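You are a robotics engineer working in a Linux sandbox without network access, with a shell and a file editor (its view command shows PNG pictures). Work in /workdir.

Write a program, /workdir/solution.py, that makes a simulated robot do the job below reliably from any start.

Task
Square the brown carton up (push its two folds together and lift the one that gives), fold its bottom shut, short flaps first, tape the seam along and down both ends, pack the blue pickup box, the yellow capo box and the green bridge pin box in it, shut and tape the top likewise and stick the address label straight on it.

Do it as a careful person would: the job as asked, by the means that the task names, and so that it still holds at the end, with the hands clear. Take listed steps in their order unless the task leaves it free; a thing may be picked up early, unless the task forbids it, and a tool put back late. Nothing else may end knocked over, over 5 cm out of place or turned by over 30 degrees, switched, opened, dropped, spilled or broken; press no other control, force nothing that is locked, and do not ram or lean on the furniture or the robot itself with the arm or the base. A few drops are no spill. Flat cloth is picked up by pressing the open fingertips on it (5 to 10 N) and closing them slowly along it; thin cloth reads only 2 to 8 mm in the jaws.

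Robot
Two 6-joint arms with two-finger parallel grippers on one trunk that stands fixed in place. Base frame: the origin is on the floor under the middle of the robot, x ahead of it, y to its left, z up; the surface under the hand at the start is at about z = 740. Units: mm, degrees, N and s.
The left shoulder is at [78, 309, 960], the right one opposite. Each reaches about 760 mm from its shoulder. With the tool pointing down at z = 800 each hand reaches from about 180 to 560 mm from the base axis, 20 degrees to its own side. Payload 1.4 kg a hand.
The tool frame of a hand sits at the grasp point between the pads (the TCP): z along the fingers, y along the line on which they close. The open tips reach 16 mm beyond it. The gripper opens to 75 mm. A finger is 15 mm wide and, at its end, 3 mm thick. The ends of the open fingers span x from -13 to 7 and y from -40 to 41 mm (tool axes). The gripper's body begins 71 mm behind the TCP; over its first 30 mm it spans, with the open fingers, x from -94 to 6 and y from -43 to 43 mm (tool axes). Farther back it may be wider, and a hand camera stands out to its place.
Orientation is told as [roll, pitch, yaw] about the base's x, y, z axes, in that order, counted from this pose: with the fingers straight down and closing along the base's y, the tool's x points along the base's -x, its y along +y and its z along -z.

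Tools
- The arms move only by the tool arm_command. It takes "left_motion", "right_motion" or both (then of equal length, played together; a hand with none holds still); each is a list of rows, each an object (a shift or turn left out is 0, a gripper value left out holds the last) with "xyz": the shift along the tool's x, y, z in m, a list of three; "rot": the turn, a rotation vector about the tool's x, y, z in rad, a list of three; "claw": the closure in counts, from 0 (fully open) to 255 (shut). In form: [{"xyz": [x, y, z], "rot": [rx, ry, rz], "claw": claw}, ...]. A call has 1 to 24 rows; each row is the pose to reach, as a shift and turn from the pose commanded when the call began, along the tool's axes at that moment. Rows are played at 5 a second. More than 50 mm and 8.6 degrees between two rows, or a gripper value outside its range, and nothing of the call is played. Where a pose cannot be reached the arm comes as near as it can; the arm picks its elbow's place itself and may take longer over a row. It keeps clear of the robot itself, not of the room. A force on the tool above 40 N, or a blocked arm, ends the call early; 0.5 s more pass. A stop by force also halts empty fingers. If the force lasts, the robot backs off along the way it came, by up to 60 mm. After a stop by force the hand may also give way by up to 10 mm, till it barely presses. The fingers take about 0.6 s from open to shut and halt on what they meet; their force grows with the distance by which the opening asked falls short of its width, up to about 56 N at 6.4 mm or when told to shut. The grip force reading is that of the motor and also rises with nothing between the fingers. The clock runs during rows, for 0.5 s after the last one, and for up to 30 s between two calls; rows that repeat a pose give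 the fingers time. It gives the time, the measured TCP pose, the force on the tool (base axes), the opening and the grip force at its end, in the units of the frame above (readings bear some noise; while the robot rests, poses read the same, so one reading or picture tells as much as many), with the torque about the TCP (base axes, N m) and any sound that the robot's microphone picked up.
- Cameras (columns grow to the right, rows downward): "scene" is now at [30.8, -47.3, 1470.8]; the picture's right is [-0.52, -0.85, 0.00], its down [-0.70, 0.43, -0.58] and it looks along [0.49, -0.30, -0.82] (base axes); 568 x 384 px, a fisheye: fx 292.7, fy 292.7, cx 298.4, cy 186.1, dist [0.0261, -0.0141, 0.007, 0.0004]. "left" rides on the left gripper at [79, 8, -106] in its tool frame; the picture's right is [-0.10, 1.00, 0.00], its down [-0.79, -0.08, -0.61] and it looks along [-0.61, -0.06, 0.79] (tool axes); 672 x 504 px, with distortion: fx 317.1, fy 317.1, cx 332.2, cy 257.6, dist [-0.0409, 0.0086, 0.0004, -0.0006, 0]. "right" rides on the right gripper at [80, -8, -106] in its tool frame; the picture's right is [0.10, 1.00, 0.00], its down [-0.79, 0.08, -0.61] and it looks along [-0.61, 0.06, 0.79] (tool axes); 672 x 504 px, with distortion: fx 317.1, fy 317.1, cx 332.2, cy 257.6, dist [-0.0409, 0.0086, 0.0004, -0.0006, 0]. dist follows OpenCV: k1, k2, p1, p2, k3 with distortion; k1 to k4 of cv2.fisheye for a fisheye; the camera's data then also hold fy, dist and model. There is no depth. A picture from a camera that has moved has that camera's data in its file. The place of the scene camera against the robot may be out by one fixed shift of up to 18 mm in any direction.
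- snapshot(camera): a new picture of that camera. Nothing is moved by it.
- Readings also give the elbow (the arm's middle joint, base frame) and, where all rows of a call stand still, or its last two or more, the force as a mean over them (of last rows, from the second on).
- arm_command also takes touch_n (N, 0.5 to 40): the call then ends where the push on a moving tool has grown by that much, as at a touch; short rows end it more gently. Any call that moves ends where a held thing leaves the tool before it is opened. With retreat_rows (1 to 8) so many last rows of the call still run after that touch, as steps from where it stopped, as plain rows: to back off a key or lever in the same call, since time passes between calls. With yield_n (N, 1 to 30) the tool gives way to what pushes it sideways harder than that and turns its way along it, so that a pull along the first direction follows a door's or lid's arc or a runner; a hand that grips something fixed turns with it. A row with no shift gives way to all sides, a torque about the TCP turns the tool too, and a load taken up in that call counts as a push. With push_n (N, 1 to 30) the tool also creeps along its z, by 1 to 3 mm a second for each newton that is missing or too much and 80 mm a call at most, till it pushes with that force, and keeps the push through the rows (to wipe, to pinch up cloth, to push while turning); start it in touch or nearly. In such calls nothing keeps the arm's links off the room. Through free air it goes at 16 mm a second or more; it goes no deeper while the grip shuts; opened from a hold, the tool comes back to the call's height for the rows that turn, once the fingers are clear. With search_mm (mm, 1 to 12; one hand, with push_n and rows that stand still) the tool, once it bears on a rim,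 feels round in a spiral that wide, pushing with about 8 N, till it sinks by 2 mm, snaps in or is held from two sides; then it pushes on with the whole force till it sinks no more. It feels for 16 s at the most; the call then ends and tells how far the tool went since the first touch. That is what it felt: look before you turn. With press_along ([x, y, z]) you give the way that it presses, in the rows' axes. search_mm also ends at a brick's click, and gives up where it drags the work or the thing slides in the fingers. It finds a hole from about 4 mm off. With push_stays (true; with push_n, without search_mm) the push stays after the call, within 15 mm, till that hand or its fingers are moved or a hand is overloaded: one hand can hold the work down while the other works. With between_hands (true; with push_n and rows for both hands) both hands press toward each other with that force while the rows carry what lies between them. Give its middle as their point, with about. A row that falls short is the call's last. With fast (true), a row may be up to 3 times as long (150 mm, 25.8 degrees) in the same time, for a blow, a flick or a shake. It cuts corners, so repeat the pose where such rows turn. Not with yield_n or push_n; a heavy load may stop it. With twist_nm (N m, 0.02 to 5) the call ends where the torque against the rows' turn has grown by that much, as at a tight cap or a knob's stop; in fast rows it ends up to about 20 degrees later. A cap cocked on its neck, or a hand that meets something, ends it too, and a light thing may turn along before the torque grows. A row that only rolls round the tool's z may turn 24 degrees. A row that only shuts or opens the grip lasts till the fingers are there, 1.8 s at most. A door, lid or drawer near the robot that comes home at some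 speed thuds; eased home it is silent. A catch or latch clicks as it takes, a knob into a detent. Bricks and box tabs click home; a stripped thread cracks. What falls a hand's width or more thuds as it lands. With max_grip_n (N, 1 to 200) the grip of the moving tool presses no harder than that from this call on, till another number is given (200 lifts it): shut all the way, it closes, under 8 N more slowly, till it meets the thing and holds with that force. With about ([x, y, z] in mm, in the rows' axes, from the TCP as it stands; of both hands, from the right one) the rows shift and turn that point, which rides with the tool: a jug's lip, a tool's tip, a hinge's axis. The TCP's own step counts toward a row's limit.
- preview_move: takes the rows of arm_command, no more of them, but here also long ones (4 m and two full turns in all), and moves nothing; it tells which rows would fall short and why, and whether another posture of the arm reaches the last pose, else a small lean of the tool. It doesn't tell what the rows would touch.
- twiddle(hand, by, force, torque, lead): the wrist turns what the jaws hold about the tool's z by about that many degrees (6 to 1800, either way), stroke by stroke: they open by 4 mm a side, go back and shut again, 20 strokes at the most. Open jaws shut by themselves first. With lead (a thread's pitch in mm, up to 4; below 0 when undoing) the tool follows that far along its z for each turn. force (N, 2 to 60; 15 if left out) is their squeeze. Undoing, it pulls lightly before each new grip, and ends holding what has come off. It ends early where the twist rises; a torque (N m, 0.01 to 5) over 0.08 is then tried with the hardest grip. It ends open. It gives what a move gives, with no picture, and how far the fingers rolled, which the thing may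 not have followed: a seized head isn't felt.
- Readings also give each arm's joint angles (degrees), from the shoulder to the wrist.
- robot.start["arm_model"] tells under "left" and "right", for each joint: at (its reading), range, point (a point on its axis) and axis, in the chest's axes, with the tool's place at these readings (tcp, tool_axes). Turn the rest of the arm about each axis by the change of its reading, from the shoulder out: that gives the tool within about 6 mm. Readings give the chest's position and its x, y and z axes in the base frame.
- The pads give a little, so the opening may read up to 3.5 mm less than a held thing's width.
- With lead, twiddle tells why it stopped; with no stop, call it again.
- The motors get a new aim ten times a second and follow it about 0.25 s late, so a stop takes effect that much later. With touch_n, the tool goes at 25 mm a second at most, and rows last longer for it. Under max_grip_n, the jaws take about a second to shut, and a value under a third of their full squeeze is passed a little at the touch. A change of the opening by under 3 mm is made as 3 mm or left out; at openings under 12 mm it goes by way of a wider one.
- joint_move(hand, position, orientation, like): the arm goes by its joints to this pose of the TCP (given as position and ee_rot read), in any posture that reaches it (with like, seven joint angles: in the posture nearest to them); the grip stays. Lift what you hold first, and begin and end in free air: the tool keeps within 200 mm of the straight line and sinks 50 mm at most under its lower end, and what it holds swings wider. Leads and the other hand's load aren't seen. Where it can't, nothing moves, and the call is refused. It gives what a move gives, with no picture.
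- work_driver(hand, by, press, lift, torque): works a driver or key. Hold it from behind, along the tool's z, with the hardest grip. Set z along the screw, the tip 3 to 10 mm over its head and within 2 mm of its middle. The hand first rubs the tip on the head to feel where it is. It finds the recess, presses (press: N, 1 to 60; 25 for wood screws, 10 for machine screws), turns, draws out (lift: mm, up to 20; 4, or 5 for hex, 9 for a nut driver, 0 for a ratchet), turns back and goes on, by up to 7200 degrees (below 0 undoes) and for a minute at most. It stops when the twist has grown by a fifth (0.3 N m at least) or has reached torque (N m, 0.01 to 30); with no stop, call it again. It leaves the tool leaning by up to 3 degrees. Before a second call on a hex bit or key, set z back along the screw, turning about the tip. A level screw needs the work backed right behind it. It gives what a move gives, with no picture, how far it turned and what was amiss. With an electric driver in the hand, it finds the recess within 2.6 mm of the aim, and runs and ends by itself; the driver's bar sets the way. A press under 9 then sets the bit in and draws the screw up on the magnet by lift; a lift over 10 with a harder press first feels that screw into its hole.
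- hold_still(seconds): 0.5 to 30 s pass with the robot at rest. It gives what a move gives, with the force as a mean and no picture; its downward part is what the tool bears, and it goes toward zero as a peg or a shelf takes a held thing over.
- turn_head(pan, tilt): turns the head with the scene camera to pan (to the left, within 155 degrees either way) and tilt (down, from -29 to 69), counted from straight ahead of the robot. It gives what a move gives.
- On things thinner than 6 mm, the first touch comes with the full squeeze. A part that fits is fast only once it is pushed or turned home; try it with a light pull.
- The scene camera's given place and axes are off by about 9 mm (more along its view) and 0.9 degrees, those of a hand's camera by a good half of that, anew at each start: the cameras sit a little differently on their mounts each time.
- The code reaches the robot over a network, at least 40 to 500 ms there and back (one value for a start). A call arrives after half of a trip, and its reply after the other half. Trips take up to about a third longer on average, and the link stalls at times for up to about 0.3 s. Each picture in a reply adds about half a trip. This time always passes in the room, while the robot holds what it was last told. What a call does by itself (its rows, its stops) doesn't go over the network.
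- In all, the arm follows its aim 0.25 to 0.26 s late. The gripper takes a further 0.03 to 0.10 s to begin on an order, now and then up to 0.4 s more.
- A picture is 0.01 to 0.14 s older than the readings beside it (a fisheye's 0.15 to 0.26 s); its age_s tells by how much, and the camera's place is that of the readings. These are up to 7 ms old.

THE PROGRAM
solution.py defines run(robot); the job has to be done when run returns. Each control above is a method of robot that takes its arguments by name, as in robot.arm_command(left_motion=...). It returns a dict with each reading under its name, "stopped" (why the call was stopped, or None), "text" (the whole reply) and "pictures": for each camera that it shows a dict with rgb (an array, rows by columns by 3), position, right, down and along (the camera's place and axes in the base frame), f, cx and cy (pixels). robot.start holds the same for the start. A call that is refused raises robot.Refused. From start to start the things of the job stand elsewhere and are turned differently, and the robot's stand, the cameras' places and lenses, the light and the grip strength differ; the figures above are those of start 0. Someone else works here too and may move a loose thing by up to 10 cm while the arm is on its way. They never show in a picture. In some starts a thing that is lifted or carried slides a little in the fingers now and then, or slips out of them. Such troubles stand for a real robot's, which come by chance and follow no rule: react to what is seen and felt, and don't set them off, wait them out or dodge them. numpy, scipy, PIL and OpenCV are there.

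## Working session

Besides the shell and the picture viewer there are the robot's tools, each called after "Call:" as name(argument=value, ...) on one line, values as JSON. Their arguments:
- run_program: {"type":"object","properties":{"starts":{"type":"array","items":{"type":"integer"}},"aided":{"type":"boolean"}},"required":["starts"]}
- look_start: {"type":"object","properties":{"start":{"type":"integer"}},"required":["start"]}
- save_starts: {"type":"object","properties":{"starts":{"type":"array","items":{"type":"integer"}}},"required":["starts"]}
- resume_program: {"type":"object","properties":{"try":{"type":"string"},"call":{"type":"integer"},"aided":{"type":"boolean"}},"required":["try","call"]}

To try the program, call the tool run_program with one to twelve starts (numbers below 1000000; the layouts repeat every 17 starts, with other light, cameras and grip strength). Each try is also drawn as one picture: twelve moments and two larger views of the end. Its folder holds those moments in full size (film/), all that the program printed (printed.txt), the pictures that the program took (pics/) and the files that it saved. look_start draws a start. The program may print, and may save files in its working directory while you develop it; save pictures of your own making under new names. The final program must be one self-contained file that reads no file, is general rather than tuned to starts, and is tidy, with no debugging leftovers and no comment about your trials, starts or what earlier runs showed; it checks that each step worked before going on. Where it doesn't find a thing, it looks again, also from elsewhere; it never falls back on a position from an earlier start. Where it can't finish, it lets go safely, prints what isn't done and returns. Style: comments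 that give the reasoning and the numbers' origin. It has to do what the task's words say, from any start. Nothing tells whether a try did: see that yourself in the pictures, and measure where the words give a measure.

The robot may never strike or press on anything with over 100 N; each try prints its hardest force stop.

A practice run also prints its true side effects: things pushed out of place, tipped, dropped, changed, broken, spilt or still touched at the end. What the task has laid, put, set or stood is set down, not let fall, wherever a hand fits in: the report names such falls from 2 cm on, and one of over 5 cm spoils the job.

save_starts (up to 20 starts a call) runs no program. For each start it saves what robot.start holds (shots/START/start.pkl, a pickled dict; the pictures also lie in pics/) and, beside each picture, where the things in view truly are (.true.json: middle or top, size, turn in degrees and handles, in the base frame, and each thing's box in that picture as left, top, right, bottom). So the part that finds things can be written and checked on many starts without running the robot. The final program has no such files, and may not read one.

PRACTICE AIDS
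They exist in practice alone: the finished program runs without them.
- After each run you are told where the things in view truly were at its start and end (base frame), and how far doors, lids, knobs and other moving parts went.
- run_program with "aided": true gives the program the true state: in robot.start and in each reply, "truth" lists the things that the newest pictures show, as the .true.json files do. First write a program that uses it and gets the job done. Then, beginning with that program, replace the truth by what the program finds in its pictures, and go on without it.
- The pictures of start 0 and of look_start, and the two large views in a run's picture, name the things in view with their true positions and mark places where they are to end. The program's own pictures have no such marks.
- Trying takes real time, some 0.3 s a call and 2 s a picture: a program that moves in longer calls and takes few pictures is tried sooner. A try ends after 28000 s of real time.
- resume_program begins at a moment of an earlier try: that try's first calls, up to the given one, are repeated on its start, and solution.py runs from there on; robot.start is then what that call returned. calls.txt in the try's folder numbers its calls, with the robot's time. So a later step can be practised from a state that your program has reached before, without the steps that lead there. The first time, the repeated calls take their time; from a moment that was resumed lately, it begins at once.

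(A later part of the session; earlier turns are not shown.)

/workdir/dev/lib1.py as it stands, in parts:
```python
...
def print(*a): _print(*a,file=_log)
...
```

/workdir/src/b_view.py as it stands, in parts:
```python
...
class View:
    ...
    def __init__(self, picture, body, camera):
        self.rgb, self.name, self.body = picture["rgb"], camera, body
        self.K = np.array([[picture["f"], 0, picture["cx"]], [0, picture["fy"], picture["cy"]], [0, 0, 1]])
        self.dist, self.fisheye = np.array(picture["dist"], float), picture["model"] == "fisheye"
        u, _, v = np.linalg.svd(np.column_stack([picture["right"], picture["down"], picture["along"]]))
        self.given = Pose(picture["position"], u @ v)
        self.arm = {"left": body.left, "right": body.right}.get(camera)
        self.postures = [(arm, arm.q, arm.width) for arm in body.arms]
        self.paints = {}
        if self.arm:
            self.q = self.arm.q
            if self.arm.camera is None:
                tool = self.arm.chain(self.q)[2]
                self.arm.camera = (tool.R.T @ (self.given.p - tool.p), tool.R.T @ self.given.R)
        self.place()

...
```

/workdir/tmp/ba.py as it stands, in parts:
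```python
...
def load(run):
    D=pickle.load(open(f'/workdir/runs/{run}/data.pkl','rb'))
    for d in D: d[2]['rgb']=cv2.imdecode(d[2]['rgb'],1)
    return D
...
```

Call:
run_program(starts=[180,181,182,183,184,185,186,187], aided=false)

```text
start 180: the program ran to its end; ended at 1837 s after 1000 calls; force stops 0; side effects: none; picture: runs/121_start180/film.png
truly, at the start (base frame, mm): blue pickup box middle [406.0, 75.0, 758.0], turned -62.0 degrees; brown carton inside top [492.0, -140.0, 818.0], turned -113.0 degrees; yellow capo box middle [536.0, 53.0, 754.0], turned 124.0 degrees; green bridge pin box middle [639.0, 43.0, 753.0], turned 71.0 degrees; address label middle [728.0, 29.0, 815.0], turned -95.0 degrees; brown carton back bottom flap middle [393.0, -261.0, 751.0], turned to 0.0 degrees (shut 90.0, open 0.0); knurled brass nut middle [406.0, 200.0, 756.0], turned -90.0 degrees; brown carton front bottom flap middle [451.0, -123.0, 742.0], turned to 0.0 degrees (shut 90.0, open 0.0); brown carton right bottom flap middle [383.0, -295.0, 744.0], turned to -0.0 degrees (shut 90.0, open 0.0); brown carton left bottom flap middle [469.0, -92.0, 748.0], turned to 0.0 degrees (shut 90.0, open 0.0); knurled brass nut middle [406.0, 250.0, 756.0], turned -90.0 degrees; brown carton back wall middle [475.0, -296.0, 751.0], turned to 178.0 degrees (shut 90.0, open 0.0); chrome dome knob middle [460.0, 190.0, 749.0], turned -90.0 degrees; nut rail middle [406.0, 250.0, 747.0], turned -90.0 degrees; brown carton left wall middle [547.0, -125.0, 748.0], turned to 2.0 degrees (shut 90.0, open 0.0); knurled brass nut middle [406.0, 300.0, 756.0], turned -90.0 degrees
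truly, at the end (base frame, mm): brown carton middle [535.0, -128.0, 792.0], turned -50.0 degrees; address label middle [483.0, -183.0, 845.0], turned -140.0 degrees; brown carton back top flap middle [450.0, -207.0, 843.0], turned to 90.1 degrees (shut 90.0, open 0.0); brown carton back wall middle [421.0, -232.0, 792.0], turned to 92.6 degrees (shut 90.0, open 0.0); brown carton right top flap middle [524.0, -238.0, 839.0], turned to 89.9 degrees (shut 90.0, open 0.0); brown carton left top flap middle [432.0, -122.0, 838.0], turned to 92.1 degrees (shut 90.0, open 0.0); knurled brass nut middle [406.0, 200.0, 756.0], turned -90.0 degrees; brown carton front top flap middle [505.0, -153.0, 843.0], turned to 90.2 degrees (shut 90.0, open 0.0); knurled brass nut middle [406.0, 250.0, 756.0], turned -90.0 degrees; nut rail middle [406.0, 250.0, 747.0], turned -90.0 degrees; brown carton back bottom flap middle [450.0, -207.0, 742.0], turned to 90.0 degrees (shut 90.0, open 0.0); brown carton right wall middle [550.0, -266.0, 792.0], turned to 87.4 degrees (shut 90.0, open 0.0); chrome dome knob middle [460.0, 190.0, 749.0], turned -90.0 degrees; brown carton left wall middle [406.0, -94.0, 792.0], turned to 87.4 degrees (shut 90.0, open 0.0); knurled brass nut middle [406.0, 300.0, 756.0], turned -90.0 degrees; chrome dome knob middle [460.0, 250.0, 749.0], turned -90.0 degrees
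truly, parts that move: brown carton back bottom flap turns from 90 (shut) to 0 (open) degrees: 0 at the start, -13 to 90.3 on the way, 90 at the end; brown carton front bottom flap turns from 90 (shut) to 0 (open) degrees: 0 at the start, -2.1 to 90.3 on the way, 89.9 at the end; brown carton right bottom flap turns from 90 (shut) to 0 (open) degrees: -0 at the start, -0 to 165.9 on the way, 89.7 at the end; brown carton left bottom flap turns from 90 (shut) to 0 (open) degrees: 0 at the start, 0 to 166.7 on the way, 89.7 at the end; brown carton back wall turns from 90 (shut) to 0 (open) degrees: 178 at the start, 45 to 178 on the way, 92.6 at the end; brown carton left wall turns from 90 (shut) to 0 (open) degrees: 2 at the start, 2 to 135 on the way, 87.4 at the end; brown carton back top flap turns from 90 (shut) to 0 (open) degrees: 0 at the start, -1.4 to 90.3 on the way, 90.1 at the end; brown carton right wall turns from 90 (shut) to 0 (open) degrees: 2 at the start, 2 to 135 on the way, 87.4 at the end
stopped in row 2 (left hand): the arm was blocked (hand on something outside); the commanded pose is now the measured one; letting go and looking again
The carton is packed, taped and labelled.

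start 181: the program ran to its end; ended at 1530 s after 922 calls; force stops 0; side effects: none; picture: runs/121_start181/film.png
truly, at the start (base frame, mm): brown carton middle [386.0, -157.0, 742.0], turned -86.0 degrees; blue pickup box middle [261.0, 81.0, 758.0], turned 111.0 degrees; brown carton inside top [342.0, -160.0, 818.0], turned -86.0 degrees; yellow capo box middle [411.0, 72.0, 754.0], turned 136.0 degrees; green bridge pin box middle [452.0, 190.0, 753.0], turned 128.0 degrees; address label middle [584.0, 97.0, 815.0], turned -85.0 degrees; knurled brass nut middle [256.0, 400.0, 756.0], turned -90.0 degrees; chrome dome knob middle [310.0, 410.0, 749.0], turned -90.0 degrees; knurled brass nut middle [256.0, 350.0, 756.0], turned -90.0 degrees; new potentiometer middle [363.0, 417.0, 758.0], turned -90.0 degrees; chrome dome knob middle [310.0, 350.0, 749.0], turned -90.0 degrees; nut rail middle [256.0, 350.0, 747.0], turned -90.0 degrees; new potentiometer middle [363.0, 349.0, 758.0], turned -90.0 degrees; knurled brass nut middle [256.0, 300.0, 756.0], turned -90.0 degrees; chrome dome knob middle [310.0, 290.0, 749.0], turned -90.0 degrees; bare single coil middle [422.0, 395.0, 749.0], turned -90.0 degrees
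truly, at the end (base frame, mm): brown carton middle [486.0, -166.0, 792.0], turned -54.0 degrees; address label middle [423.0, -214.0, 845.0], turned -145.0 degrees; brown carton back top flap middle [397.0, -239.0, 843.0], turned to 90.1 degrees (shut 90.0, open 0.0); brown carton back wall middle [366.0, -262.0, 792.0], turned to 92.6 degrees (shut 90.0, open 0.0); brown carton right top flap middle [468.0, -275.0, 839.0], turned to 89.9 degrees (shut 90.0, open 0.0); brown carton left top flap middle [384.0, -153.0, 837.0], turned to 92.6 degrees (shut 90.0, open 0.0); brown carton front top flap middle [455.0, -189.0, 843.0], turned to 90.2 degrees (shut 90.0, open 0.0); brown carton right wall middle [492.0, -305.0, 792.0], turned to 87.4 degrees (shut 90.0, open 0.0); brown carton back bottom flap middle [397.0, -239.0, 742.0], turned to 90.0 degrees (shut 90.0, open 0.0); brown carton left wall middle [360.0, -123.0, 792.0], turned to 87.4 degrees (shut 90.0, open 0.0); red tape gun middle [421.0, -525.0, 769.0], turned 2.0 degrees; knurled brass nut middle [256.0, 300.0, 756.0], turned -90.0 degrees; chrome dome knob middle [310.0, 290.0, 749.0], turned -90.0 degrees; new potentiometer middle [363.0, 281.0, 758.0], turned -90.0 degrees; cream coil cover middle [422.0, 280.0, 749.0], turned -90.0 degrees; knurled brass nut middle [256.0, 350.0, 756.0], turned -90.0 degrees
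truly, parts that move: brown carton back bottom flap turns from 90 (shut) to 0 (open) degrees: 0 at the start, -13.7 to 90.3 on the way, 90 at the end; brown carton left wall turns from 90 (shut) to 0 (open) degrees: 2 at the start, 2 to 135 on the way, 87.4 at the end; brown carton left top flap turns from 90 (shut) to 0 (open) degrees: 0 at the start, -3.2 to 165.8 on the way, 92.6 at the end; brown carton left bottom flap turns from 90 (shut) to 0 (open) degrees: 0 at the start, 0 to 165.9 on the way, 89.7 at the end; brown carton front bottom flap turns from 90 (shut) to 0 (open) degrees: 0 at the start, -4.2 to 90.3 on the way, 89.9 at the end; brown carton front top flap turns from 90 (shut) to 0 (open) degrees: 0 at the start, -10.4 to 90.4 on the way, 90.2 at the end; brown carton back wall turns from 90 (shut) to 0 (open) degrees: 178 at the start, 45 to 178 on the way, 92.6 at the end; brown carton back top flap turns from 90 (shut) to 0 (open) degrees: 0 at the start, -0.5 to 90.4 on the way, 90.1 at the end
The carton is packed, taped and labelled.

start 182: the program ran to its end; ended at 1635 s after 980 calls; force stops 0; side effects: none; picture: runs/121_start182/film.png
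truly, at the start (base frame, mm): brown carton middle [431.0, -73.0, 742.0], turned -81.0 degrees; blue pickup box middle [359.0, 181.0, 758.0], turned -84.0 degrees; brown carton inside top [387.0, -80.0, 818.0], turned -81.0 degrees; yellow capo box middle [439.0, 126.0, 754.0], turned -92.0 degrees; green bridge pin box middle [531.0, 121.0, 753.0], turned 115.0 degrees; address label middle [653.0, 152.0, 815.0], turned -55.0 degrees; brown carton front bottom flap middle [343.0, -88.0, 742.0], turned to 0.0 degrees (shut 90.0, open 0.0); brown carton left bottom flap middle [341.0, -52.0, 748.0], turned to 0.0 degrees (shut 90.0, open 0.0); brown carton back bottom flap middle [367.0, -235.0, 751.0], turned to 0.0 degrees (shut 90.0, open 0.0); knurled brass nut middle [356.0, 350.0, 756.0], turned -90.0 degrees; brown carton left wall middle [425.0, -38.0, 748.0], turned to 2.0 degrees (shut 90.0, open 0.0); chrome dome knob middle [410.0, 340.0, 749.0], turned -90.0 degrees; new potentiometer middle [463.0, 331.0, 758.0], turned -90.0 degrees; brown carton back wall middle [455.0, -221.0, 751.0], turned to 178.0 degrees (shut 90.0, open 0.0); knurled brass nut middle [356.0, 400.0, 756.0], turned -90.0 degrees; nut rail middle [356.0, 400.0, 747.0], turned -90.0 degrees
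truly, at the end (base frame, mm): brown carton middle [483.0, -175.0, 792.0], turned -55.0 degrees; address label middle [420.0, -228.0, 845.0], turned -146.0 degrees; brown carton back top flap middle [392.0, -246.0, 843.0], turned to 90.1 degrees (shut 90.0, open 0.0); brown carton back wall middle [361.0, -268.0, 792.0], turned to 92.6 degrees (shut 90.0, open 0.0); brown carton right top flap middle [463.0, -283.0, 839.0], turned to 89.9 degrees (shut 90.0, open 0.0); brown carton left top flap middle [381.0, -160.0, 838.0], turned to 91.7 degrees (shut 90.0, open 0.0); brown carton front top flap middle [452.0, -197.0, 843.0], turned to 90.2 degrees (shut 90.0, open 0.0); brown carton right wall middle [486.0, -314.0, 792.0], turned to 87.4 degrees (shut 90.0, open 0.0); brown carton left wall middle [358.0, -130.0, 792.0], turned to 87.4 degrees (shut 90.0, open 0.0); red tape gun middle [511.0, -442.0, 769.0], turned 19.0 degrees; knurled brass nut middle [356.0, 350.0, 756.0], turned -90.0 degrees; bass side tuner middle [381.0, -650.0, 766.0], turned -90.0 degrees; chrome dome knob middle [410.0, 340.0, 749.0], turned -90.0 degrees; new potentiometer middle [463.0, 331.0, 758.0], turned -90.0 degrees; knurled brass nut middle [356.0, 400.0, 756.0], turned -90.0 degrees; treble side tuner middle [455.0, -650.0, 766.0], turned -90.0 degrees
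truly, parts that move: brown carton front bottom flap turns from 90 (shut) to 0 (open) degrees: 0 at the start, -2 to 90.3 on the way, 89.9 at the end; brown carton left bottom flap turns from 90 (shut) to 0 (open) degrees: 0 at the start, 0 to 164.6 on the way, 89.7 at the end; brown carton back bottom flap turns from 90 (shut) to 0 (open) degrees: 0 at the start, -12.8 to 90.3 on the way, 90 at the end; brown carton left wall turns from 90 (shut) to 0 (open) degrees: 2 at the start, 2 to 135 on the way, 87.4 at the end; brown carton back wall turns from 90 (shut) to 0 (open) degrees: 178 at the start, 45 to 178 on the way, 92.6 at the end; brown carton left top flap turns from 90 (shut) to 0 (open) degrees: 0 at the start, 0 to 166.6 on the way, 91.7 at the end; brown carton front top flap turns from 90 (shut) to 0 (open) degrees: 0 at the start, -9.7 to 90.3 on the way, 90.2 at the end; brown carton back top flap turns from 90 (shut) to 0 (open) degrees: 0 at the start, -0.5 to 90.4 on the way, 90.1 at the end
the blue pickup box is not where it was; letting go and looking again
The carton is packed, taped and labelled.

start 183: the program ran to its end; ended at 1719 s after 939 calls; force stops 0; side effects: none; picture: runs/121_start183/film.png
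truly, at the start (base frame, mm): brown carton middle [409.0, -154.0, 742.0], turned -91.0 degrees; blue pickup box middle [358.0, 119.0, 758.0], turned 36.0 degrees; brown carton inside top [365.0, -153.0, 818.0], turned -91.0 degrees; yellow capo box middle [583.0, -3.0, 754.0], turned -87.0 degrees; green bridge pin box middle [501.0, 22.0, 753.0], turned -139.0 degrees; address label middle [693.0, 100.0, 815.0], turned -56.0 degrees; brown carton front bottom flap middle [320.0, -152.0, 742.0], turned to 0.0 degrees (shut 90.0, open 0.0); brown carton left bottom flap middle [325.0, -117.0, 748.0], turned to 0.0 degrees (shut 90.0, open 0.0); brown carton left wall middle [410.0, -119.0, 748.0], turned to 2.0 degrees (shut 90.0, open 0.0); brown carton back bottom flap middle [317.0, -302.0, 751.0], turned to 0.0 degrees (shut 90.0, open 0.0); brown carton back wall middle [406.0, -304.0, 751.0], turned to 178.0 degrees (shut 90.0, open 0.0); brown carton left top flap middle [495.0, -121.0, 748.0], turned to 0.0 degrees (shut 90.0, open 0.0); brown carton front top flap middle [498.0, -156.0, 742.0], turned to 0.0 degrees (shut 90.0, open 0.0); brown carton back top flap middle [495.0, -306.0, 751.0], turned to 0.0 degrees (shut 90.0, open 0.0); knurled brass nut middle [356.0, 300.0, 756.0], turned -90.0 degrees; chrome dome knob middle [410.0, 290.0, 749.0], turned -90.0 degrees
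truly, at the end (base frame, mm): brown carton middle [487.0, -166.0, 792.0], turned -54.0 degrees; address label middle [427.0, -218.0, 845.0], turned -145.0 degrees; brown carton back top flap middle [398.0, -239.0, 843.0], turned to 90.1 degrees (shut 90.0, open 0.0); brown carton back wall middle [367.0, -262.0, 792.0], turned to 92.6 degrees (shut 90.0, open 0.0); brown carton right top flap middle [469.0, -275.0, 839.0], turned to 89.9 degrees (shut 90.0, open 0.0); brown carton left top flap middle [385.0, -154.0, 838.0], turned to 92.2 degrees (shut 90.0, open 0.0); brown carton front top flap middle [457.0, -189.0, 843.0], turned to 90.2 degrees (shut 90.0, open 0.0); brown carton right wall middle [493.0, -305.0, 792.0], turned to 87.4 degrees (shut 90.0, open 0.0); brown carton back bottom flap middle [398.0, -239.0, 742.0], turned to 90.0 degrees (shut 90.0, open 0.0); brown carton left wall middle [361.0, -124.0, 792.0], turned to 87.4 degrees (shut 90.0, open 0.0); knurled brass nut middle [356.0, 300.0, 756.0], turned -90.0 degrees; chrome dome knob middle [410.0, 290.0, 749.0], turned -90.0 degrees; red tape gun middle [485.0, -536.0, 769.0], turned 9.0 degrees; knurled brass nut middle [356.0, 350.0, 756.0], turned -90.0 degrees; new potentiometer middle [463.0, 281.0, 758.0], turned -90.0 degrees; nut rail middle [356.0, 350.0, 747.0], turned -90.0 degrees
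truly, parts that move: brown carton front bottom flap turns from 90 (shut) to 0 (open) degrees: 0 at the start, -3.4 to 90.3 on the way, 89.9 at the end; brown carton left bottom flap turns from 90 (shut) to 0 (open) degrees: 0 at the start, 0 to 161.7 on the way, 89.7 at the end; brown carton left wall turns from 90 (shut) to 0 (open) degrees: 2 at the start, 2 to 135 on the way, 87.4 at the end; brown carton back bottom flap turns from 90 (shut) to 0 (open) degrees: 0 at the start, -13.9 to 90.3 on the way, 90 at the end; brown carton back wall turns from 90 (shut) to 0 (open) degrees: 178 at the start, 45 to 178 on the way, 92.6 at the end; brown carton left top flap turns from 90 (shut) to 0 (open) degrees: 0 at the start, 0 to 166 on the way, 92.2 at the end; brown carton front top flap turns from 90 (shut) to 0 (open) degrees: 0 at the start, -9.9 to 90.4 on the way, 90.2 at the end; brown carton back top flap turns from 90 (shut) to 0 (open) degrees: 0 at the start, 0 to 90.4 on the way, 90.1 at the end
The carton is packed, taped and labelled.

start 184: the program ran to its end; ended at 1667 s after 901 calls; force stops 0; side effects: none; picture: runs/121_start184/film.png
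truly, at the start (base frame, mm): blue pickup box middle [295.0, 3.0, 758.0], turned -89.0 degrees; brown carton inside top [316.0, -184.0, 818.0], turned -90.0 degrees; yellow capo box middle [406.0, 24.0, 754.0], turned 98.0 degrees; green bridge pin box middle [549.0, 9.0, 753.0], turned 3.0 degrees; address label middle [658.0, 91.0, 815.0], turned -104.0 degrees; knurled brass nut middle [306.0, 350.0, 756.0], turned -90.0 degrees; chrome dome knob middle [360.0, 360.0, 749.0], turned -90.0 degrees; knurled brass nut middle [306.0, 300.0, 756.0], turned -90.0 degrees; nut rail middle [306.0, 300.0, 747.0], turned -90.0 degrees; new potentiometer middle [413.0, 367.0, 758.0], turned -90.0 degrees; chrome dome knob middle [360.0, 300.0, 749.0], turned -90.0 degrees; knurled brass nut middle [306.0, 250.0, 756.0], turned -90.0 degrees; brown carton back bottom flap middle [272.0, -334.0, 751.0], turned to 0.0 degrees (shut 90.0, open 0.0); new potentiometer middle [413.0, 299.0, 758.0], turned -90.0 degrees; brown carton back wall middle [361.0, -334.0, 751.0], turned to 178.0 degrees (shut 90.0, open 0.0); brown carton front bottom flap middle [272.0, -184.0, 742.0], turned to 0.0 degrees (shut 90.0, open 0.0)
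truly, at the end (base frame, mm): brown carton middle [485.0, -167.0, 792.0], turned -54.0 degrees; address label middle [428.0, -217.0, 845.0], turned -145.0 degrees; brown carton back top flap middle [396.0, -240.0, 843.0], turned to 90.1 degrees (shut 90.0, open 0.0); brown carton back wall middle [365.0, -262.0, 792.0], turned to 92.5 degrees (shut 90.0, open 0.0); brown carton right top flap middle [467.0, -275.0, 838.0], turned to 91.8 degrees (shut 90.0, open 0.0); brown carton left top flap middle [383.0, -154.0, 837.0], turned to 92.6 degrees (shut 90.0, open 0.0); brown carton front top flap middle [454.0, -189.0, 843.0], turned to 90.2 degrees (shut 90.0, open 0.0); brown carton right wall middle [491.0, -305.0, 792.0], turned to 87.5 degrees (shut 90.0, open 0.0); brown carton back bottom flap middle [396.0, -240.0, 742.0], turned to 90.0 degrees (shut 90.0, open 0.0); knurled brass nut middle [306.0, 250.0, 756.0], turned -90.0 degrees; brown carton left wall middle [359.0, -124.0, 792.0], turned to 87.5 degrees (shut 90.0, open 0.0); chrome dome knob middle [360.0, 240.0, 749.0], turned -90.0 degrees; knurled brass nut middle [306.0, 300.0, 756.0], turned -90.0 degrees; new potentiometer middle [413.0, 231.0, 758.0], turned -90.0 degrees; nut rail middle [306.0, 300.0, 747.0], turned -90.0 degrees; chrome dome knob middle [360.0, 300.0, 749.0], turned -90.0 degrees
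truly, parts that move: brown carton back bottom flap turns from 90 (shut) to 0 (open) degrees: 0 at the start, -13.9 to 90.3 on the way, 90 at the end; brown carton back wall turns from 90 (shut) to 0 (open) degrees: 178 at the start, 45 to 178 on the way, 92.5 at the end; brown carton front bottom flap turns from 90 (shut) to 0 (open) degrees: 0 at the start, -0.9 to 90.3 on the way, 89.9 at the end; brown carton left wall turns from 90 (shut) to 0 (open) degrees: 2 at the start, 2 to 135 on the way, 87.5 at the end; brown carton left bottom flap turns from 90 (shut) to 0 (open) degrees: 0 at the start, -1 to 163.8 on the way, 89.7 at the end; brown carton left top flap turns from 90 (shut) to 0 (open) degrees: 0 at the start, 0 to 166.3 on the way, 92.6 at the end; brown carton front top flap turns from 90 (shut) to 0 (open) degrees: 0 at the start, -9.9 to 90.4 on the way, 90.2 at the end; brown carton back top flap turns from 90 (shut) to 0 (open) degrees: 0 at the start, -0.1 to 90.4 on the way, 90.1 at the end
The carton is packed, taped and labelled.

start 185: the program ran to its end; ended at 1730 s after 1037 calls; force stops 0; side effects: none; picture: runs/121_start185/film.png
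truly, at the start (base frame, mm): brown carton middle [468.0, -122.0, 742.0], turned -87.0 degrees; blue pickup box middle [350.0, 36.0, 758.0], turned -111.0 degrees; brown carton inside top [424.0, -124.0, 818.0], turned -87.0 degrees; yellow capo box middle [468.0, 64.0, 754.0], turned 122.0 degrees; green bridge pin box middle [558.0, 87.0, 753.0], turned -106.0 degrees; address label middle [715.0, 46.0, 815.0], turned -61.0 degrees; brown carton back bottom flap middle [386.0, -276.0, 751.0], turned to 0.0 degrees (shut 90.0, open 0.0); brown carton front bottom flap middle [379.0, -126.0, 742.0], turned to 0.0 degrees (shut 90.0, open 0.0); brown carton left bottom flap middle [382.0, -91.0, 748.0], turned to 0.0 degrees (shut 90.0, open 0.0); brown carton back wall middle [475.0, -272.0, 751.0], turned to 178.0 degrees (shut 90.0, open 0.0); brown carton left wall middle [466.0, -87.0, 748.0], turned to 2.0 degrees (shut 90.0, open 0.0); knurled brass nut middle [356.0, 350.0, 756.0], turned -90.0 degrees; knurled brass nut middle [356.0, 300.0, 756.0], turned -90.0 degrees; chrome dome knob middle [410.0, 360.0, 749.0], turned -90.0 degrees; nut rail middle [356.0, 300.0, 747.0], turned -90.0 degrees; brown carton back top flap middle [564.0, -268.0, 751.0], turned to 0.0 degrees (shut 90.0, open 0.0)
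truly, at the end (base frame, mm): brown carton middle [486.0, -173.0, 792.0], turned -55.0 degrees; address label middle [423.0, -217.0, 845.0], turned -145.0 degrees; brown carton back top flap middle [392.0, -240.0, 843.0], turned to 90.1 degrees (shut 90.0, open 0.0); brown carton back wall middle [361.0, -262.0, 792.0], turned to 90.0 degrees (shut 90.0, open 0.0); brown carton right top flap middle [466.0, -277.0, 839.0], turned to 90.0 degrees (shut 90.0, open 0.0); brown carton left top flap middle [381.0, -157.0, 838.0], turned to 92.2 degrees (shut 90.0, open 0.0); brown carton front top flap middle [455.0, -195.0, 843.0], turned to 90.3 degrees (shut 90.0, open 0.0); brown carton right wall middle [488.0, -309.0, 792.0], turned to 90.0 degrees (shut 90.0, open 0.0); brown carton back bottom flap middle [392.0, -240.0, 742.0], turned to 90.0 degrees (shut 90.0, open 0.0); brown carton left wall middle [358.0, -126.0, 792.0], turned to 90.0 degrees (shut 90.0, open 0.0); knurled brass nut middle [356.0, 250.0, 756.0], turned -90.0 degrees; chrome dome knob middle [410.0, 240.0, 749.0], turned -90.0 degrees; knurled brass nut middle [356.0, 300.0, 756.0], turned -90.0 degrees; nut rail middle [356.0, 300.0, 747.0], turned -90.0 degrees; new potentiometer middle [463.0, 231.0, 758.0], turned -90.0 degrees; chrome dome knob middle [410.0, 300.0, 749.0], turned -90.0 degrees
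truly, parts that move: brown carton back bottom flap turns from 90 (shut) to 0 (open) degrees: 0 at the start, -15.3 to 90.3 on the way, 90 at the end; brown carton front bottom flap turns from 90 (shut) to 0 (open) degrees: 0 at the start, -2.2 to 90.3 on the way, 90.2 at the end; brown carton left bottom flap turns from 90 (shut) to 0 (open) degrees: 0 at the start, 0 to 166.2 on the way, 89.7 at the end; brown carton back wall turns from 90 (shut) to 0 (open) degrees: 178 at the start, 45 to 178 on the way, 90 at the end; brown carton left wall turns from 90 (shut) to 0 (open) degrees: 2 at the start, 2 to 135 on the way, 90 at the end; brown carton back top flap turns from 90 (shut) to 0 (open) degrees: 0 at the start, 0 to 90.5 on the way, 90.1 at the end; brown carton left top flap turns from 90 (shut) to 0 (open) degrees: 0 at the start, -1.4 to 166 on the way, 92.2 at the end; brown carton front top flap turns from 90 (shut) to 0 (open) degrees: 0 at the start, -11.1 to 90.4 on the way, 90.3 at the end
stopped in row 4 (right hand): the held thing left the tool; the commanded pose is now the measured one; letting go and looking again
stopped in row 7 (left hand): the held thing left the tool; the commanded pose is now the measured one; letting go and looking again
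stopped in row 6 (right hand): the held thing left the tool; the commanded pose is now the measured one; letting go and looking again
The carton is packed, taped and labelled.

start 186: the program ran to its end; ended at 1670 s after 943 calls; force stops 0; side effects: none; picture: runs/121_start186/film.png
truly, at the start (base frame, mm): brown carton middle [455.0, -85.0, 742.0], turned -79.0 degrees; blue pickup box middle [288.0, 241.0, 758.0], turned 101.0 degrees; brown carton inside top [411.0, -94.0, 818.0], turned -79.0 degrees; yellow capo box middle [369.0, 109.0, 754.0], turned 133.0 degrees; green bridge pin box middle [414.0, 230.0, 753.0], turned -61.0 degrees; address label middle [660.0, 143.0, 815.0], turned -98.0 degrees; brown carton front bottom flap middle [368.0, -102.0, 742.0], turned to 0.0 degrees (shut 90.0, open 0.0); brown carton left bottom flap middle [365.0, -67.0, 748.0], turned to 0.0 degrees (shut 90.0, open 0.0); brown carton back bottom flap middle [396.0, -249.0, 751.0], turned to 0.0 degrees (shut 90.0, open 0.0); brown carton left wall middle [448.0, -51.0, 748.0], turned to 2.0 degrees (shut 90.0, open 0.0); brown carton back wall middle [483.0, -232.0, 751.0], turned to 178.0 degrees (shut 90.0, open 0.0); knurled brass nut middle [306.0, 350.0, 756.0], turned -90.0 degrees; chrome dome knob middle [360.0, 340.0, 749.0], turned -90.0 degrees; brown carton left top flap middle [532.0, -35.0, 748.0], turned to 0.0 degrees (shut 90.0, open 0.0); brown carton front top flap middle [542.0, -68.0, 742.0], turned to 0.0 degrees (shut 90.0, open 0.0); new potentiometer middle [413.0, 331.0, 758.0], turned -90.0 degrees
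truly, at the end (base frame, mm): brown carton middle [500.0, -167.0, 792.0], turned -99.0 degrees; address label middle [426.0, -165.0, 845.0], turned 171.0 degrees; brown carton right top flap middle [411.0, -230.0, 839.0], turned to 89.9 degrees (shut 90.0, open 0.0); brown carton right wall middle [406.0, -268.0, 792.0], turned to 87.4 degrees (shut 90.0, open 0.0); brown carton back top flap middle [385.0, -154.0, 843.0], turned to 90.0 degrees (shut 90.0, open 0.0); brown carton front top flap middle [463.0, -160.0, 843.0], turned to 90.2 degrees (shut 90.0, open 0.0); brown carton back wall middle [348.0, -148.0, 792.0], turned to 92.6 degrees (shut 90.0, open 0.0); red tape gun middle [455.0, -421.0, 769.0], turned 9.0 degrees; brown carton left top flap middle [438.0, -85.0, 838.0], turned to 91.5 degrees (shut 90.0, open 0.0); brown carton left wall middle [442.0, -47.0, 792.0], turned to 87.4 degrees (shut 90.0, open 0.0); knurled brass nut middle [306.0, 350.0, 756.0], turned -90.0 degrees; chrome dome knob middle [360.0, 340.0, 749.0], turned -90.0 degrees; bass side tuner middle [331.0, -650.0, 766.0], turned -90.0 degrees; new potentiometer middle [413.0, 331.0, 758.0], turned -90.0 degrees; treble side tuner middle [405.0, -650.0, 766.0], turned -90.0 degrees; knurled brass nut middle [306.0, 400.0, 756.0], turned -90.0 degrees
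truly, parts that move: brown carton front bottom flap turns from 90 (shut) to 0 (open) degrees: 0 at the start, -1.4 to 90.3 on the way, 90 at the end; brown carton left bottom flap turns from 90 (shut) to 0 (open) degrees: 0 at the start, 0 to 164.1 on the way, 89.7 at the end; brown carton back bottom flap turns from 90 (shut) to 0 (open) degrees: 0 at the start, -13.9 to 90.3 on the way, 90 at the end; brown carton left wall turns from 90 (shut) to 0 (open) degrees: 2 at the start, 2 to 135 on the way, 87.4 at the end; brown carton back wall turns from 90 (shut) to 0 (open) degrees: 178 at the start, 45 to 178 on the way, 92.6 at the end; brown carton left top flap turns from 90 (shut) to 0 (open) degrees: 0 at the start, 0 to 166 on the way, 91.5 at the end; brown carton front top flap turns from 90 (shut) to 0 (open) degrees: 0 at the start, -10.4 to 90.4 on the way, 90.2 at the end; brown carton right bottom flap turns from 90 (shut) to 0 (open) degrees: -0 at the start, -0 to 164.5 on the way, 89.7 at the end
The carton is packed, taped and labelled.

start 187: the program ran to its end; ended at 1720 s after 992 calls; force stops 0; side effects: none; picture: runs/121_start187/film.png
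truly, at the start (base frame, mm): blue pickup box middle [301.0, 97.0, 758.0], turned 33.0 degrees; brown carton inside top [274.0, -154.0, 818.0], turned -73.0 degrees; yellow capo box middle [437.0, 114.0, 754.0], turned 108.0 degrees; green bridge pin box middle [465.0, 1.0, 753.0], turned -165.0 degrees; address label middle [571.0, 99.0, 815.0], turned -75.0 degrees; knurled brass nut middle [256.0, 350.0, 756.0], turned -90.0 degrees; chrome dome knob middle [310.0, 360.0, 749.0], turned -90.0 degrees; brown carton back wall middle [361.0, -284.0, 751.0], turned to 178.0 degrees (shut 90.0, open 0.0); brown carton back top flap middle [446.0, -257.0, 751.0], turned to 0.0 degrees (shut 90.0, open 0.0); brown carton front top flap middle [401.0, -114.0, 742.0], turned to 0.0 degrees (shut 90.0, open 0.0); new potentiometer middle [363.0, 367.0, 758.0], turned -90.0 degrees; brown carton left wall middle [306.0, -107.0, 748.0], turned to 2.0 degrees (shut 90.0, open 0.0); brown carton left top flap middle [387.0, -82.0, 748.0], turned to 0.0 degrees (shut 90.0, open 0.0); knurled brass nut middle [256.0, 300.0, 756.0], turned -90.0 degrees; chrome dome knob middle [310.0, 300.0, 749.0], turned -90.0 degrees; nut rail middle [256.0, 300.0, 747.0], turned -90.0 degrees
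truly, at the end (base frame, mm): brown carton middle [482.0, -164.0, 792.0], turned -54.0 degrees; address label middle [422.0, -209.0, 845.0], turned -144.0 degrees; brown carton back top flap middle [392.0, -236.0, 843.0], turned to 90.1 degrees (shut 90.0, open 0.0); brown carton back wall middle [361.0, -259.0, 792.0], turned to 92.2 degrees (shut 90.0, open 0.0); brown carton right top flap middle [464.0, -271.0, 839.0], turned to 89.9 degrees (shut 90.0, open 0.0); brown carton left top flap middle [379.0, -151.0, 838.0], turned to 91.0 degrees (shut 90.0, open 0.0); brown carton front top flap middle [451.0, -186.0, 843.0], turned to 90.2 degrees (shut 90.0, open 0.0); brown carton right wall middle [488.0, -301.0, 792.0], turned to 87.8 degrees (shut 90.0, open 0.0); brown carton back bottom flap middle [392.0, -236.0, 742.0], turned to 90.0 degrees (shut 90.0, open 0.0); knurled brass nut middle [256.0, 250.0, 756.0], turned -90.0 degrees; chrome dome knob middle [310.0, 240.0, 749.0], turned -90.0 degrees; brown carton left wall middle [355.0, -121.0, 792.0], turned to 87.8 degrees (shut 90.0, open 0.0); new potentiometer middle [363.0, 231.0, 758.0], turned -90.0 degrees; knurled brass nut middle [256.0, 300.0, 756.0], turned -90.0 degrees; cream coil cover middle [422.0, 230.0, 749.0], turned -90.0 degrees; chrome dome knob middle [310.0, 300.0, 749.0], turned -90.0 degrees
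truly, parts that move: brown carton back wall turns from 90 (shut) to 0 (open) degrees: 178 at the start, 45 to 178 on the way, 92.2 at the end; brown carton back top flap turns from 90 (shut) to 0 (open) degrees: 0 at the start, -0.1 to 90.4 on the way, 90.1 at the end; brown carton front top flap turns from 90 (shut) to 0 (open) degrees: 0 at the start, -9.2 to 90.3 on the way, 90.2 at the end; brown carton left wall turns from 90 (shut) to 0 (open) degrees: 2 at the start, 2 to 135 on the way, 87.8 at the end; brown carton left top flap turns from 90 (shut) to 0 (open) degrees: 0 at the start, 0 to 166.1 on the way, 91 at the end; brown carton back bottom flap turns from 90 (shut) to 0 (open) degrees: 0 at the start, -13.9 to 90.2 on the way, 90 at the end; brown carton left bottom flap turns from 90 (shut) to 0 (open) degrees: 0 at the start, 0 to 164.4 on the way, 89.7 at the end; brown carton front bottom flap turns from 90 (shut) to 0 (open) degrees: 0 at the start, -3.2 to 90.3 on the way, 89.9 at the end
an arm fell short; letting go and looking again
The carton is packed, taped and labelled.
```

```bash
cd /workdir; ls runs/121_start180 runs/121_start180/film; ls runs/121_start180/pics | wc -l; ls runs/121_start180/pics | tail -12; python3 -c "
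from PIL import Image
print(Image.open('runs/121_start180/film.png').size)
import glob
for f in sorted(glob.glob('runs/121_start180/film/*')): print(f, Image.open(f).size)"; tail -5 runs/121_start180/calls.txt | cut -c1-200
```

```text
runs/121_start180:
calls.txt
film
film.png
pics
printed.txt
solution.py

runs/121_start180/film:
00_0s.png
01_224s.png
02_717s.png
03_965s.png
04_1063s.png
05_1198s.png
06_1322s.png
07_1399s.png
08_1461s.png
09_1622s.png
10_1810s.png
11_1837s.png
490
954_left.json
954_left.png
966_scene.json
966_scene.png
967_left.json
967_left.png
995_scene.json
995_scene.png
996_left.json
996_left.png
997_right.json
997_right.png
(1280, 1000)
runs/121_start180/film/00_0s.png (640, 400)
runs/121_start180/film/01_224s.png (640, 400)
runs/121_start180/film/02_717s.png (640, 400)
runs/121_start180/film/03_965s.png (640, 400)
runs/121_start180/film/04_1063s.png (640, 400)
runs/121_start180/film/05_1198s.png (640, 400)
runs/121_start180/film/06_1322s.png (640, 400)
runs/121_start180/film/07_1399s.png (640, 400)
runs/121_start180/film/08_1461s.png (640, 400)
runs/121_start180/film/09_1622s.png (640, 400)
runs/121_start180/film/10_1810s.png (640, 400)
runs/121_start180/film/11_1837s.png (640, 400)
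996 1832.3 s arm_command
997 1835.9 s arm_command
998 1836.1 s snapshot
999 1836.4 s snapshot
1000 1836.7 s snapshot
```

View /workdir/runs/121_start185/film.png

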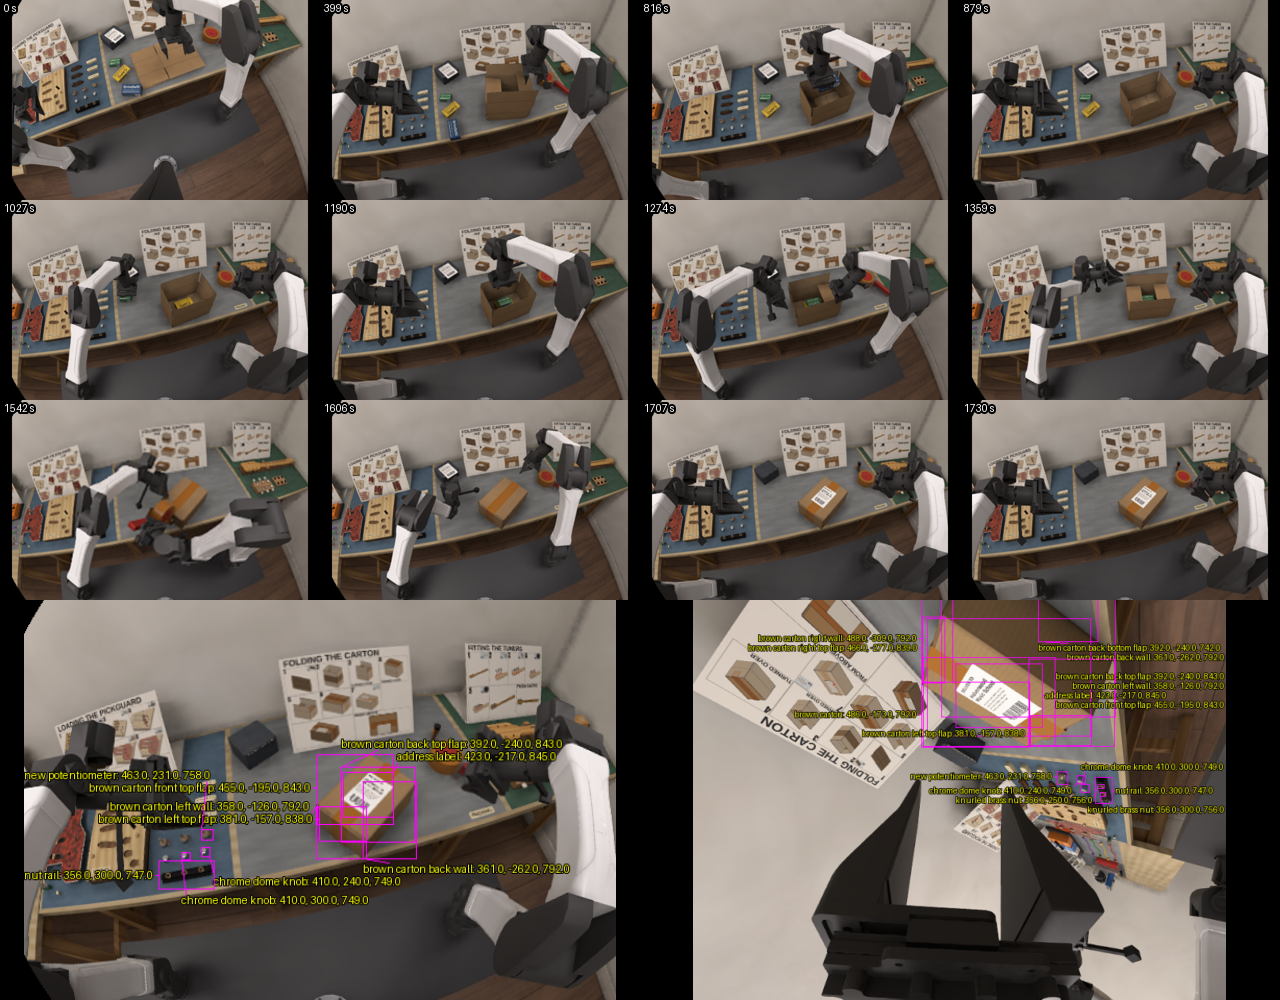

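```bash
cd /workdir && export OMP_NUM_THREADS=1 OPENBLAS_NUM_THREADS=1 && cat > tmp/endv.py <<'E'
# endv.py out run... : the carton in the last left, right and scene pictures (cropped round the brown/orange blob next to the label)
import sys,glob,json,re,cv2,numpy as np
def crop(f,P,half):
    d=json.load(open(f[:-4]+'.json')); im=cv2.imread(f)
    R=np.column_stack([d['right'],d['down'],d['along']]); v=(P-np.array(d['position']))@R
    K=np.array([[d['f'],0,d['cx']],[0,d['fy'],d['cy']],[0,0,1]]); dist=np.array(d['dist'],float)
    # a virtual upright camera that looks at P
    a=P-np.array(d['position']); far=np.linalg.norm(a); a/=far; r=np.cross(a,[0,0,1.]); r/=np.linalg.norm(r); dn=np.cross(a,r)
    u,w=np.meshgrid(np.linspace(-1,1,330),np.linspace(-.8,.8,264))
    rays=(a*far+u[...,None]*half*r+w[...,None]*half*dn)@R
    if d['model']=='fisheye': uv=cv2.fisheye.projectPoints(rays.reshape(-1,1,3),np.zeros(3),np.zeros(3),K,dist[:4])[0]
    else: uv=cv2.projectPoints(rays.reshape(-1,1,3),np.zeros(3),np.zeros(3),K,dist)[0]
    uv=uv.reshape(264,330,2).astype(np.float32)
    o=cv2.remap(im,uv[...,0],uv[...,1],cv2.INTER_CUBIC).astype(float)
    return np.clip(o*190/np.percentile(o,92),0,255).astype(np.uint8)
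rows=[]
for arg in sys.argv[2:]:
    run,x,y=arg.split(','); P=np.array([float(x),float(y),800.])
    num=lambda f:int(re.search(r'/(\d+)_\w+\.png',f).group(1))
    L,Rr,S=(sorted(glob.glob(f'/workdir/runs/{run}/pics/*_{c}.png'),key=num) for c in ('left','right','scene'))
    row=np.hstack([crop(L[-1],P,175),crop(Rr[-1],P,175),crop(S[-1],P,175)]).copy(); cv2.putText(row,run[4:],(5,20),0,0.6,(0,255,255),2); rows.append(row)
while len(rows)%2: rows.append(rows[0]*0)
cv2.imwrite(sys.argv[1],np.vstack([np.hstack(rows[i:i+2]) for i in range(0,len(rows),2)]))
E
python3 tmp/endv.py tmp/endv.png 121_start180,478,-180 121_start181,426,-214 121_start182,422,-222 121_start183,427,-214 121_start184,425,-214 121_start185,423,-217 121_start186,424,-157 121_start187,421,-211
```

```text
(no output)
```

View /workdir/tmp/endv.png

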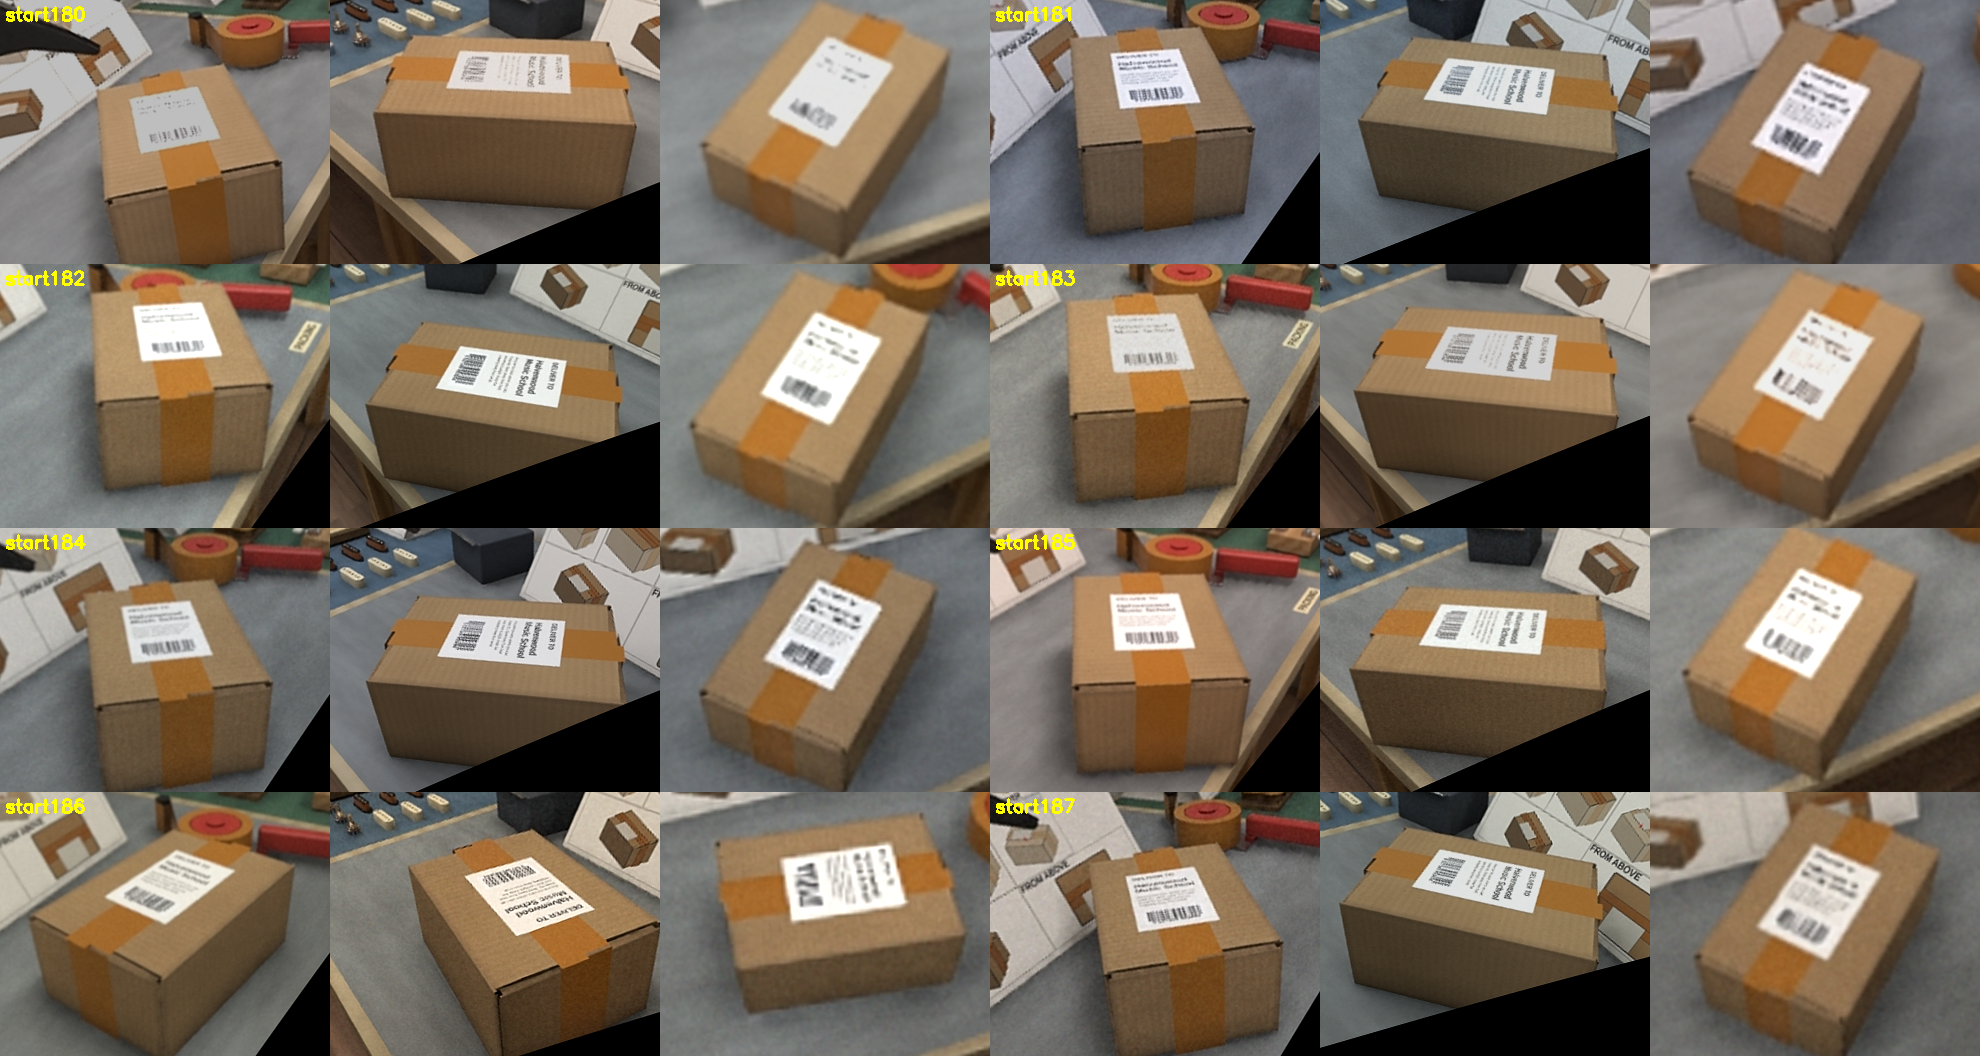

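```bash
cd /workdir && export OMP_NUM_THREADS=1 OPENBLAS_NUM_THREADS=1 && cat > tmp/endw.py <<'E'
# endw.py out run,x,y,yaw... : contents (last hand picture with the yellow box well in view), far end wall, near end wall/top
import sys,glob,json,re,cv2,numpy as np
W,H=300,240
def cam(f):
    d=json.load(open(f[:-4]+'.json')); return d,np.array(d['position']),np.column_stack([d['right'],d['down'],d['along']])
def crop(f,P,half):
    d,p,R=cam(f); im=cv2.imread(f)
    K=np.array([[d['f'],0,d['cx']],[0,d['fy'],d['cy']],[0,0,1]]); dist=np.array(d['dist'],float)
    a=P-p; far=np.linalg.norm(a); a/=far; r=np.cross(a,[0,0,1.]); r/=np.linalg.norm(r); dn=np.cross(a,r)
    u,w=np.meshgrid(np.linspace(-1,1,W),np.linspace(-.8,.8,H))
    rays=(a*far+u[...,None]*half*r+w[...,None]*half*dn)@R
    if d['model']=='fisheye': uv=cv2.fisheye.projectPoints(rays.reshape(-1,1,3),np.zeros(3),np.zeros(3),K,dist[:4])[0]
    else: uv=cv2.projectPoints(rays.reshape(-1,1,3),np.zeros(3),np.zeros(3),K,dist)[0]
    uv=uv.reshape(H,W,2).astype(np.float32)
    o=cv2.remap(im,uv[...,0],uv[...,1],cv2.INTER_CUBIC).astype(float)
    return np.clip(o*190/np.percentile(o,92),0,255).astype(np.uint8)
num=lambda f:int(re.search(r'/(\d+)_\w+\.png',f).group(1))
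rows=[]
for arg in sys.argv[2:]:
    run,x,y,yaw=arg.split(','); P=np.array([float(x),float(y),795.]); way=np.array([np.cos(np.radians(float(yaw))),np.sin(np.radians(float(yaw))),0])
    F=sorted(glob.glob(f'/workdir/runs/{run}/pics/*_left.png')+glob.glob(f'/workdir/runs/{run}/pics/*_right.png'),key=num)
    last=num(F[-1]); late=[f for f in F if num(f)>last-175]
    def merit(f,s):
        d,p,R=cam(f); e=P+s*113*way; v=(e-p)@R
        return ((p-e)@(s*way))/np.linalg.norm(p-e)**2*(v[2]>0.8*np.linalg.norm(v))*(1+num(f)/3000)
    far=max(late,key=lambda f:merit(f,1))
    # contents: the most yellow among the last pictures that show any, from above
    best=[]
    for f in F[::-1]:
        d,p,R=cam(f)
        if R[2,2]>-0.6 or num(f)>last-200: continue
        im=cv2.GaussianBlur(cv2.imread(f),(0,0),2).astype(float)+4; r,b=np.log(im[...,2]/im[...,1]),np.log(im[...,0]/im[...,1])
        m=(abs(np.degrees(np.arctan2(b,r))+82)<8)&(np.hypot(r,b)>0.75)&(im[...,1]>40)
        if m.sum()>500: best.append((f,m)); 
        if len(best)>=1: break
    f,m=best[0]; ys,xs=np.nonzero(m); im=cv2.imread(f); cx,cy=int(np.clip(np.median(xs),190,672-190)),int(np.clip(np.median(ys),152,504-152))
    o=cv2.resize(im[cy-152:cy+152,cx-190:cx+190],(W,H),interpolation=cv2.INTER_AREA).astype(float); o=np.clip(o*200/np.percentile(o,92),0,255).astype(np.uint8)
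    row=np.hstack([o,crop(far,P+113*way,120),crop([f for f in F if 'left' in f][-1],P,175)]).copy()
    cv2.putText(row,f'{run[4:]} {num(f)}',(5,20),0,0.6,(0,255,255),2); cv2.putText(row,f'{num(far)}/{last}',(W+5,20),0,0.6,(0,255,255),2); rows.append(row)
while len(rows)%2: rows.append(rows[0]*0)
cv2.imwrite(sys.argv[1],np.vstack([np.hstack(rows[i:i+2]) for i in range(0,len(rows),2)]))
E
python3 tmp/endw.py tmp/endv.png 121_start180,478,-180,-50 121_start181,426,-214,-54 121_start182,422,-222,-55 121_start183,427,-214,-54 121_start184,425,-214,-54 121_start185,423,-217,-55 121_start186,424,-157,-99 121_start187,421,-211,-54
```

```text
(no output)
```

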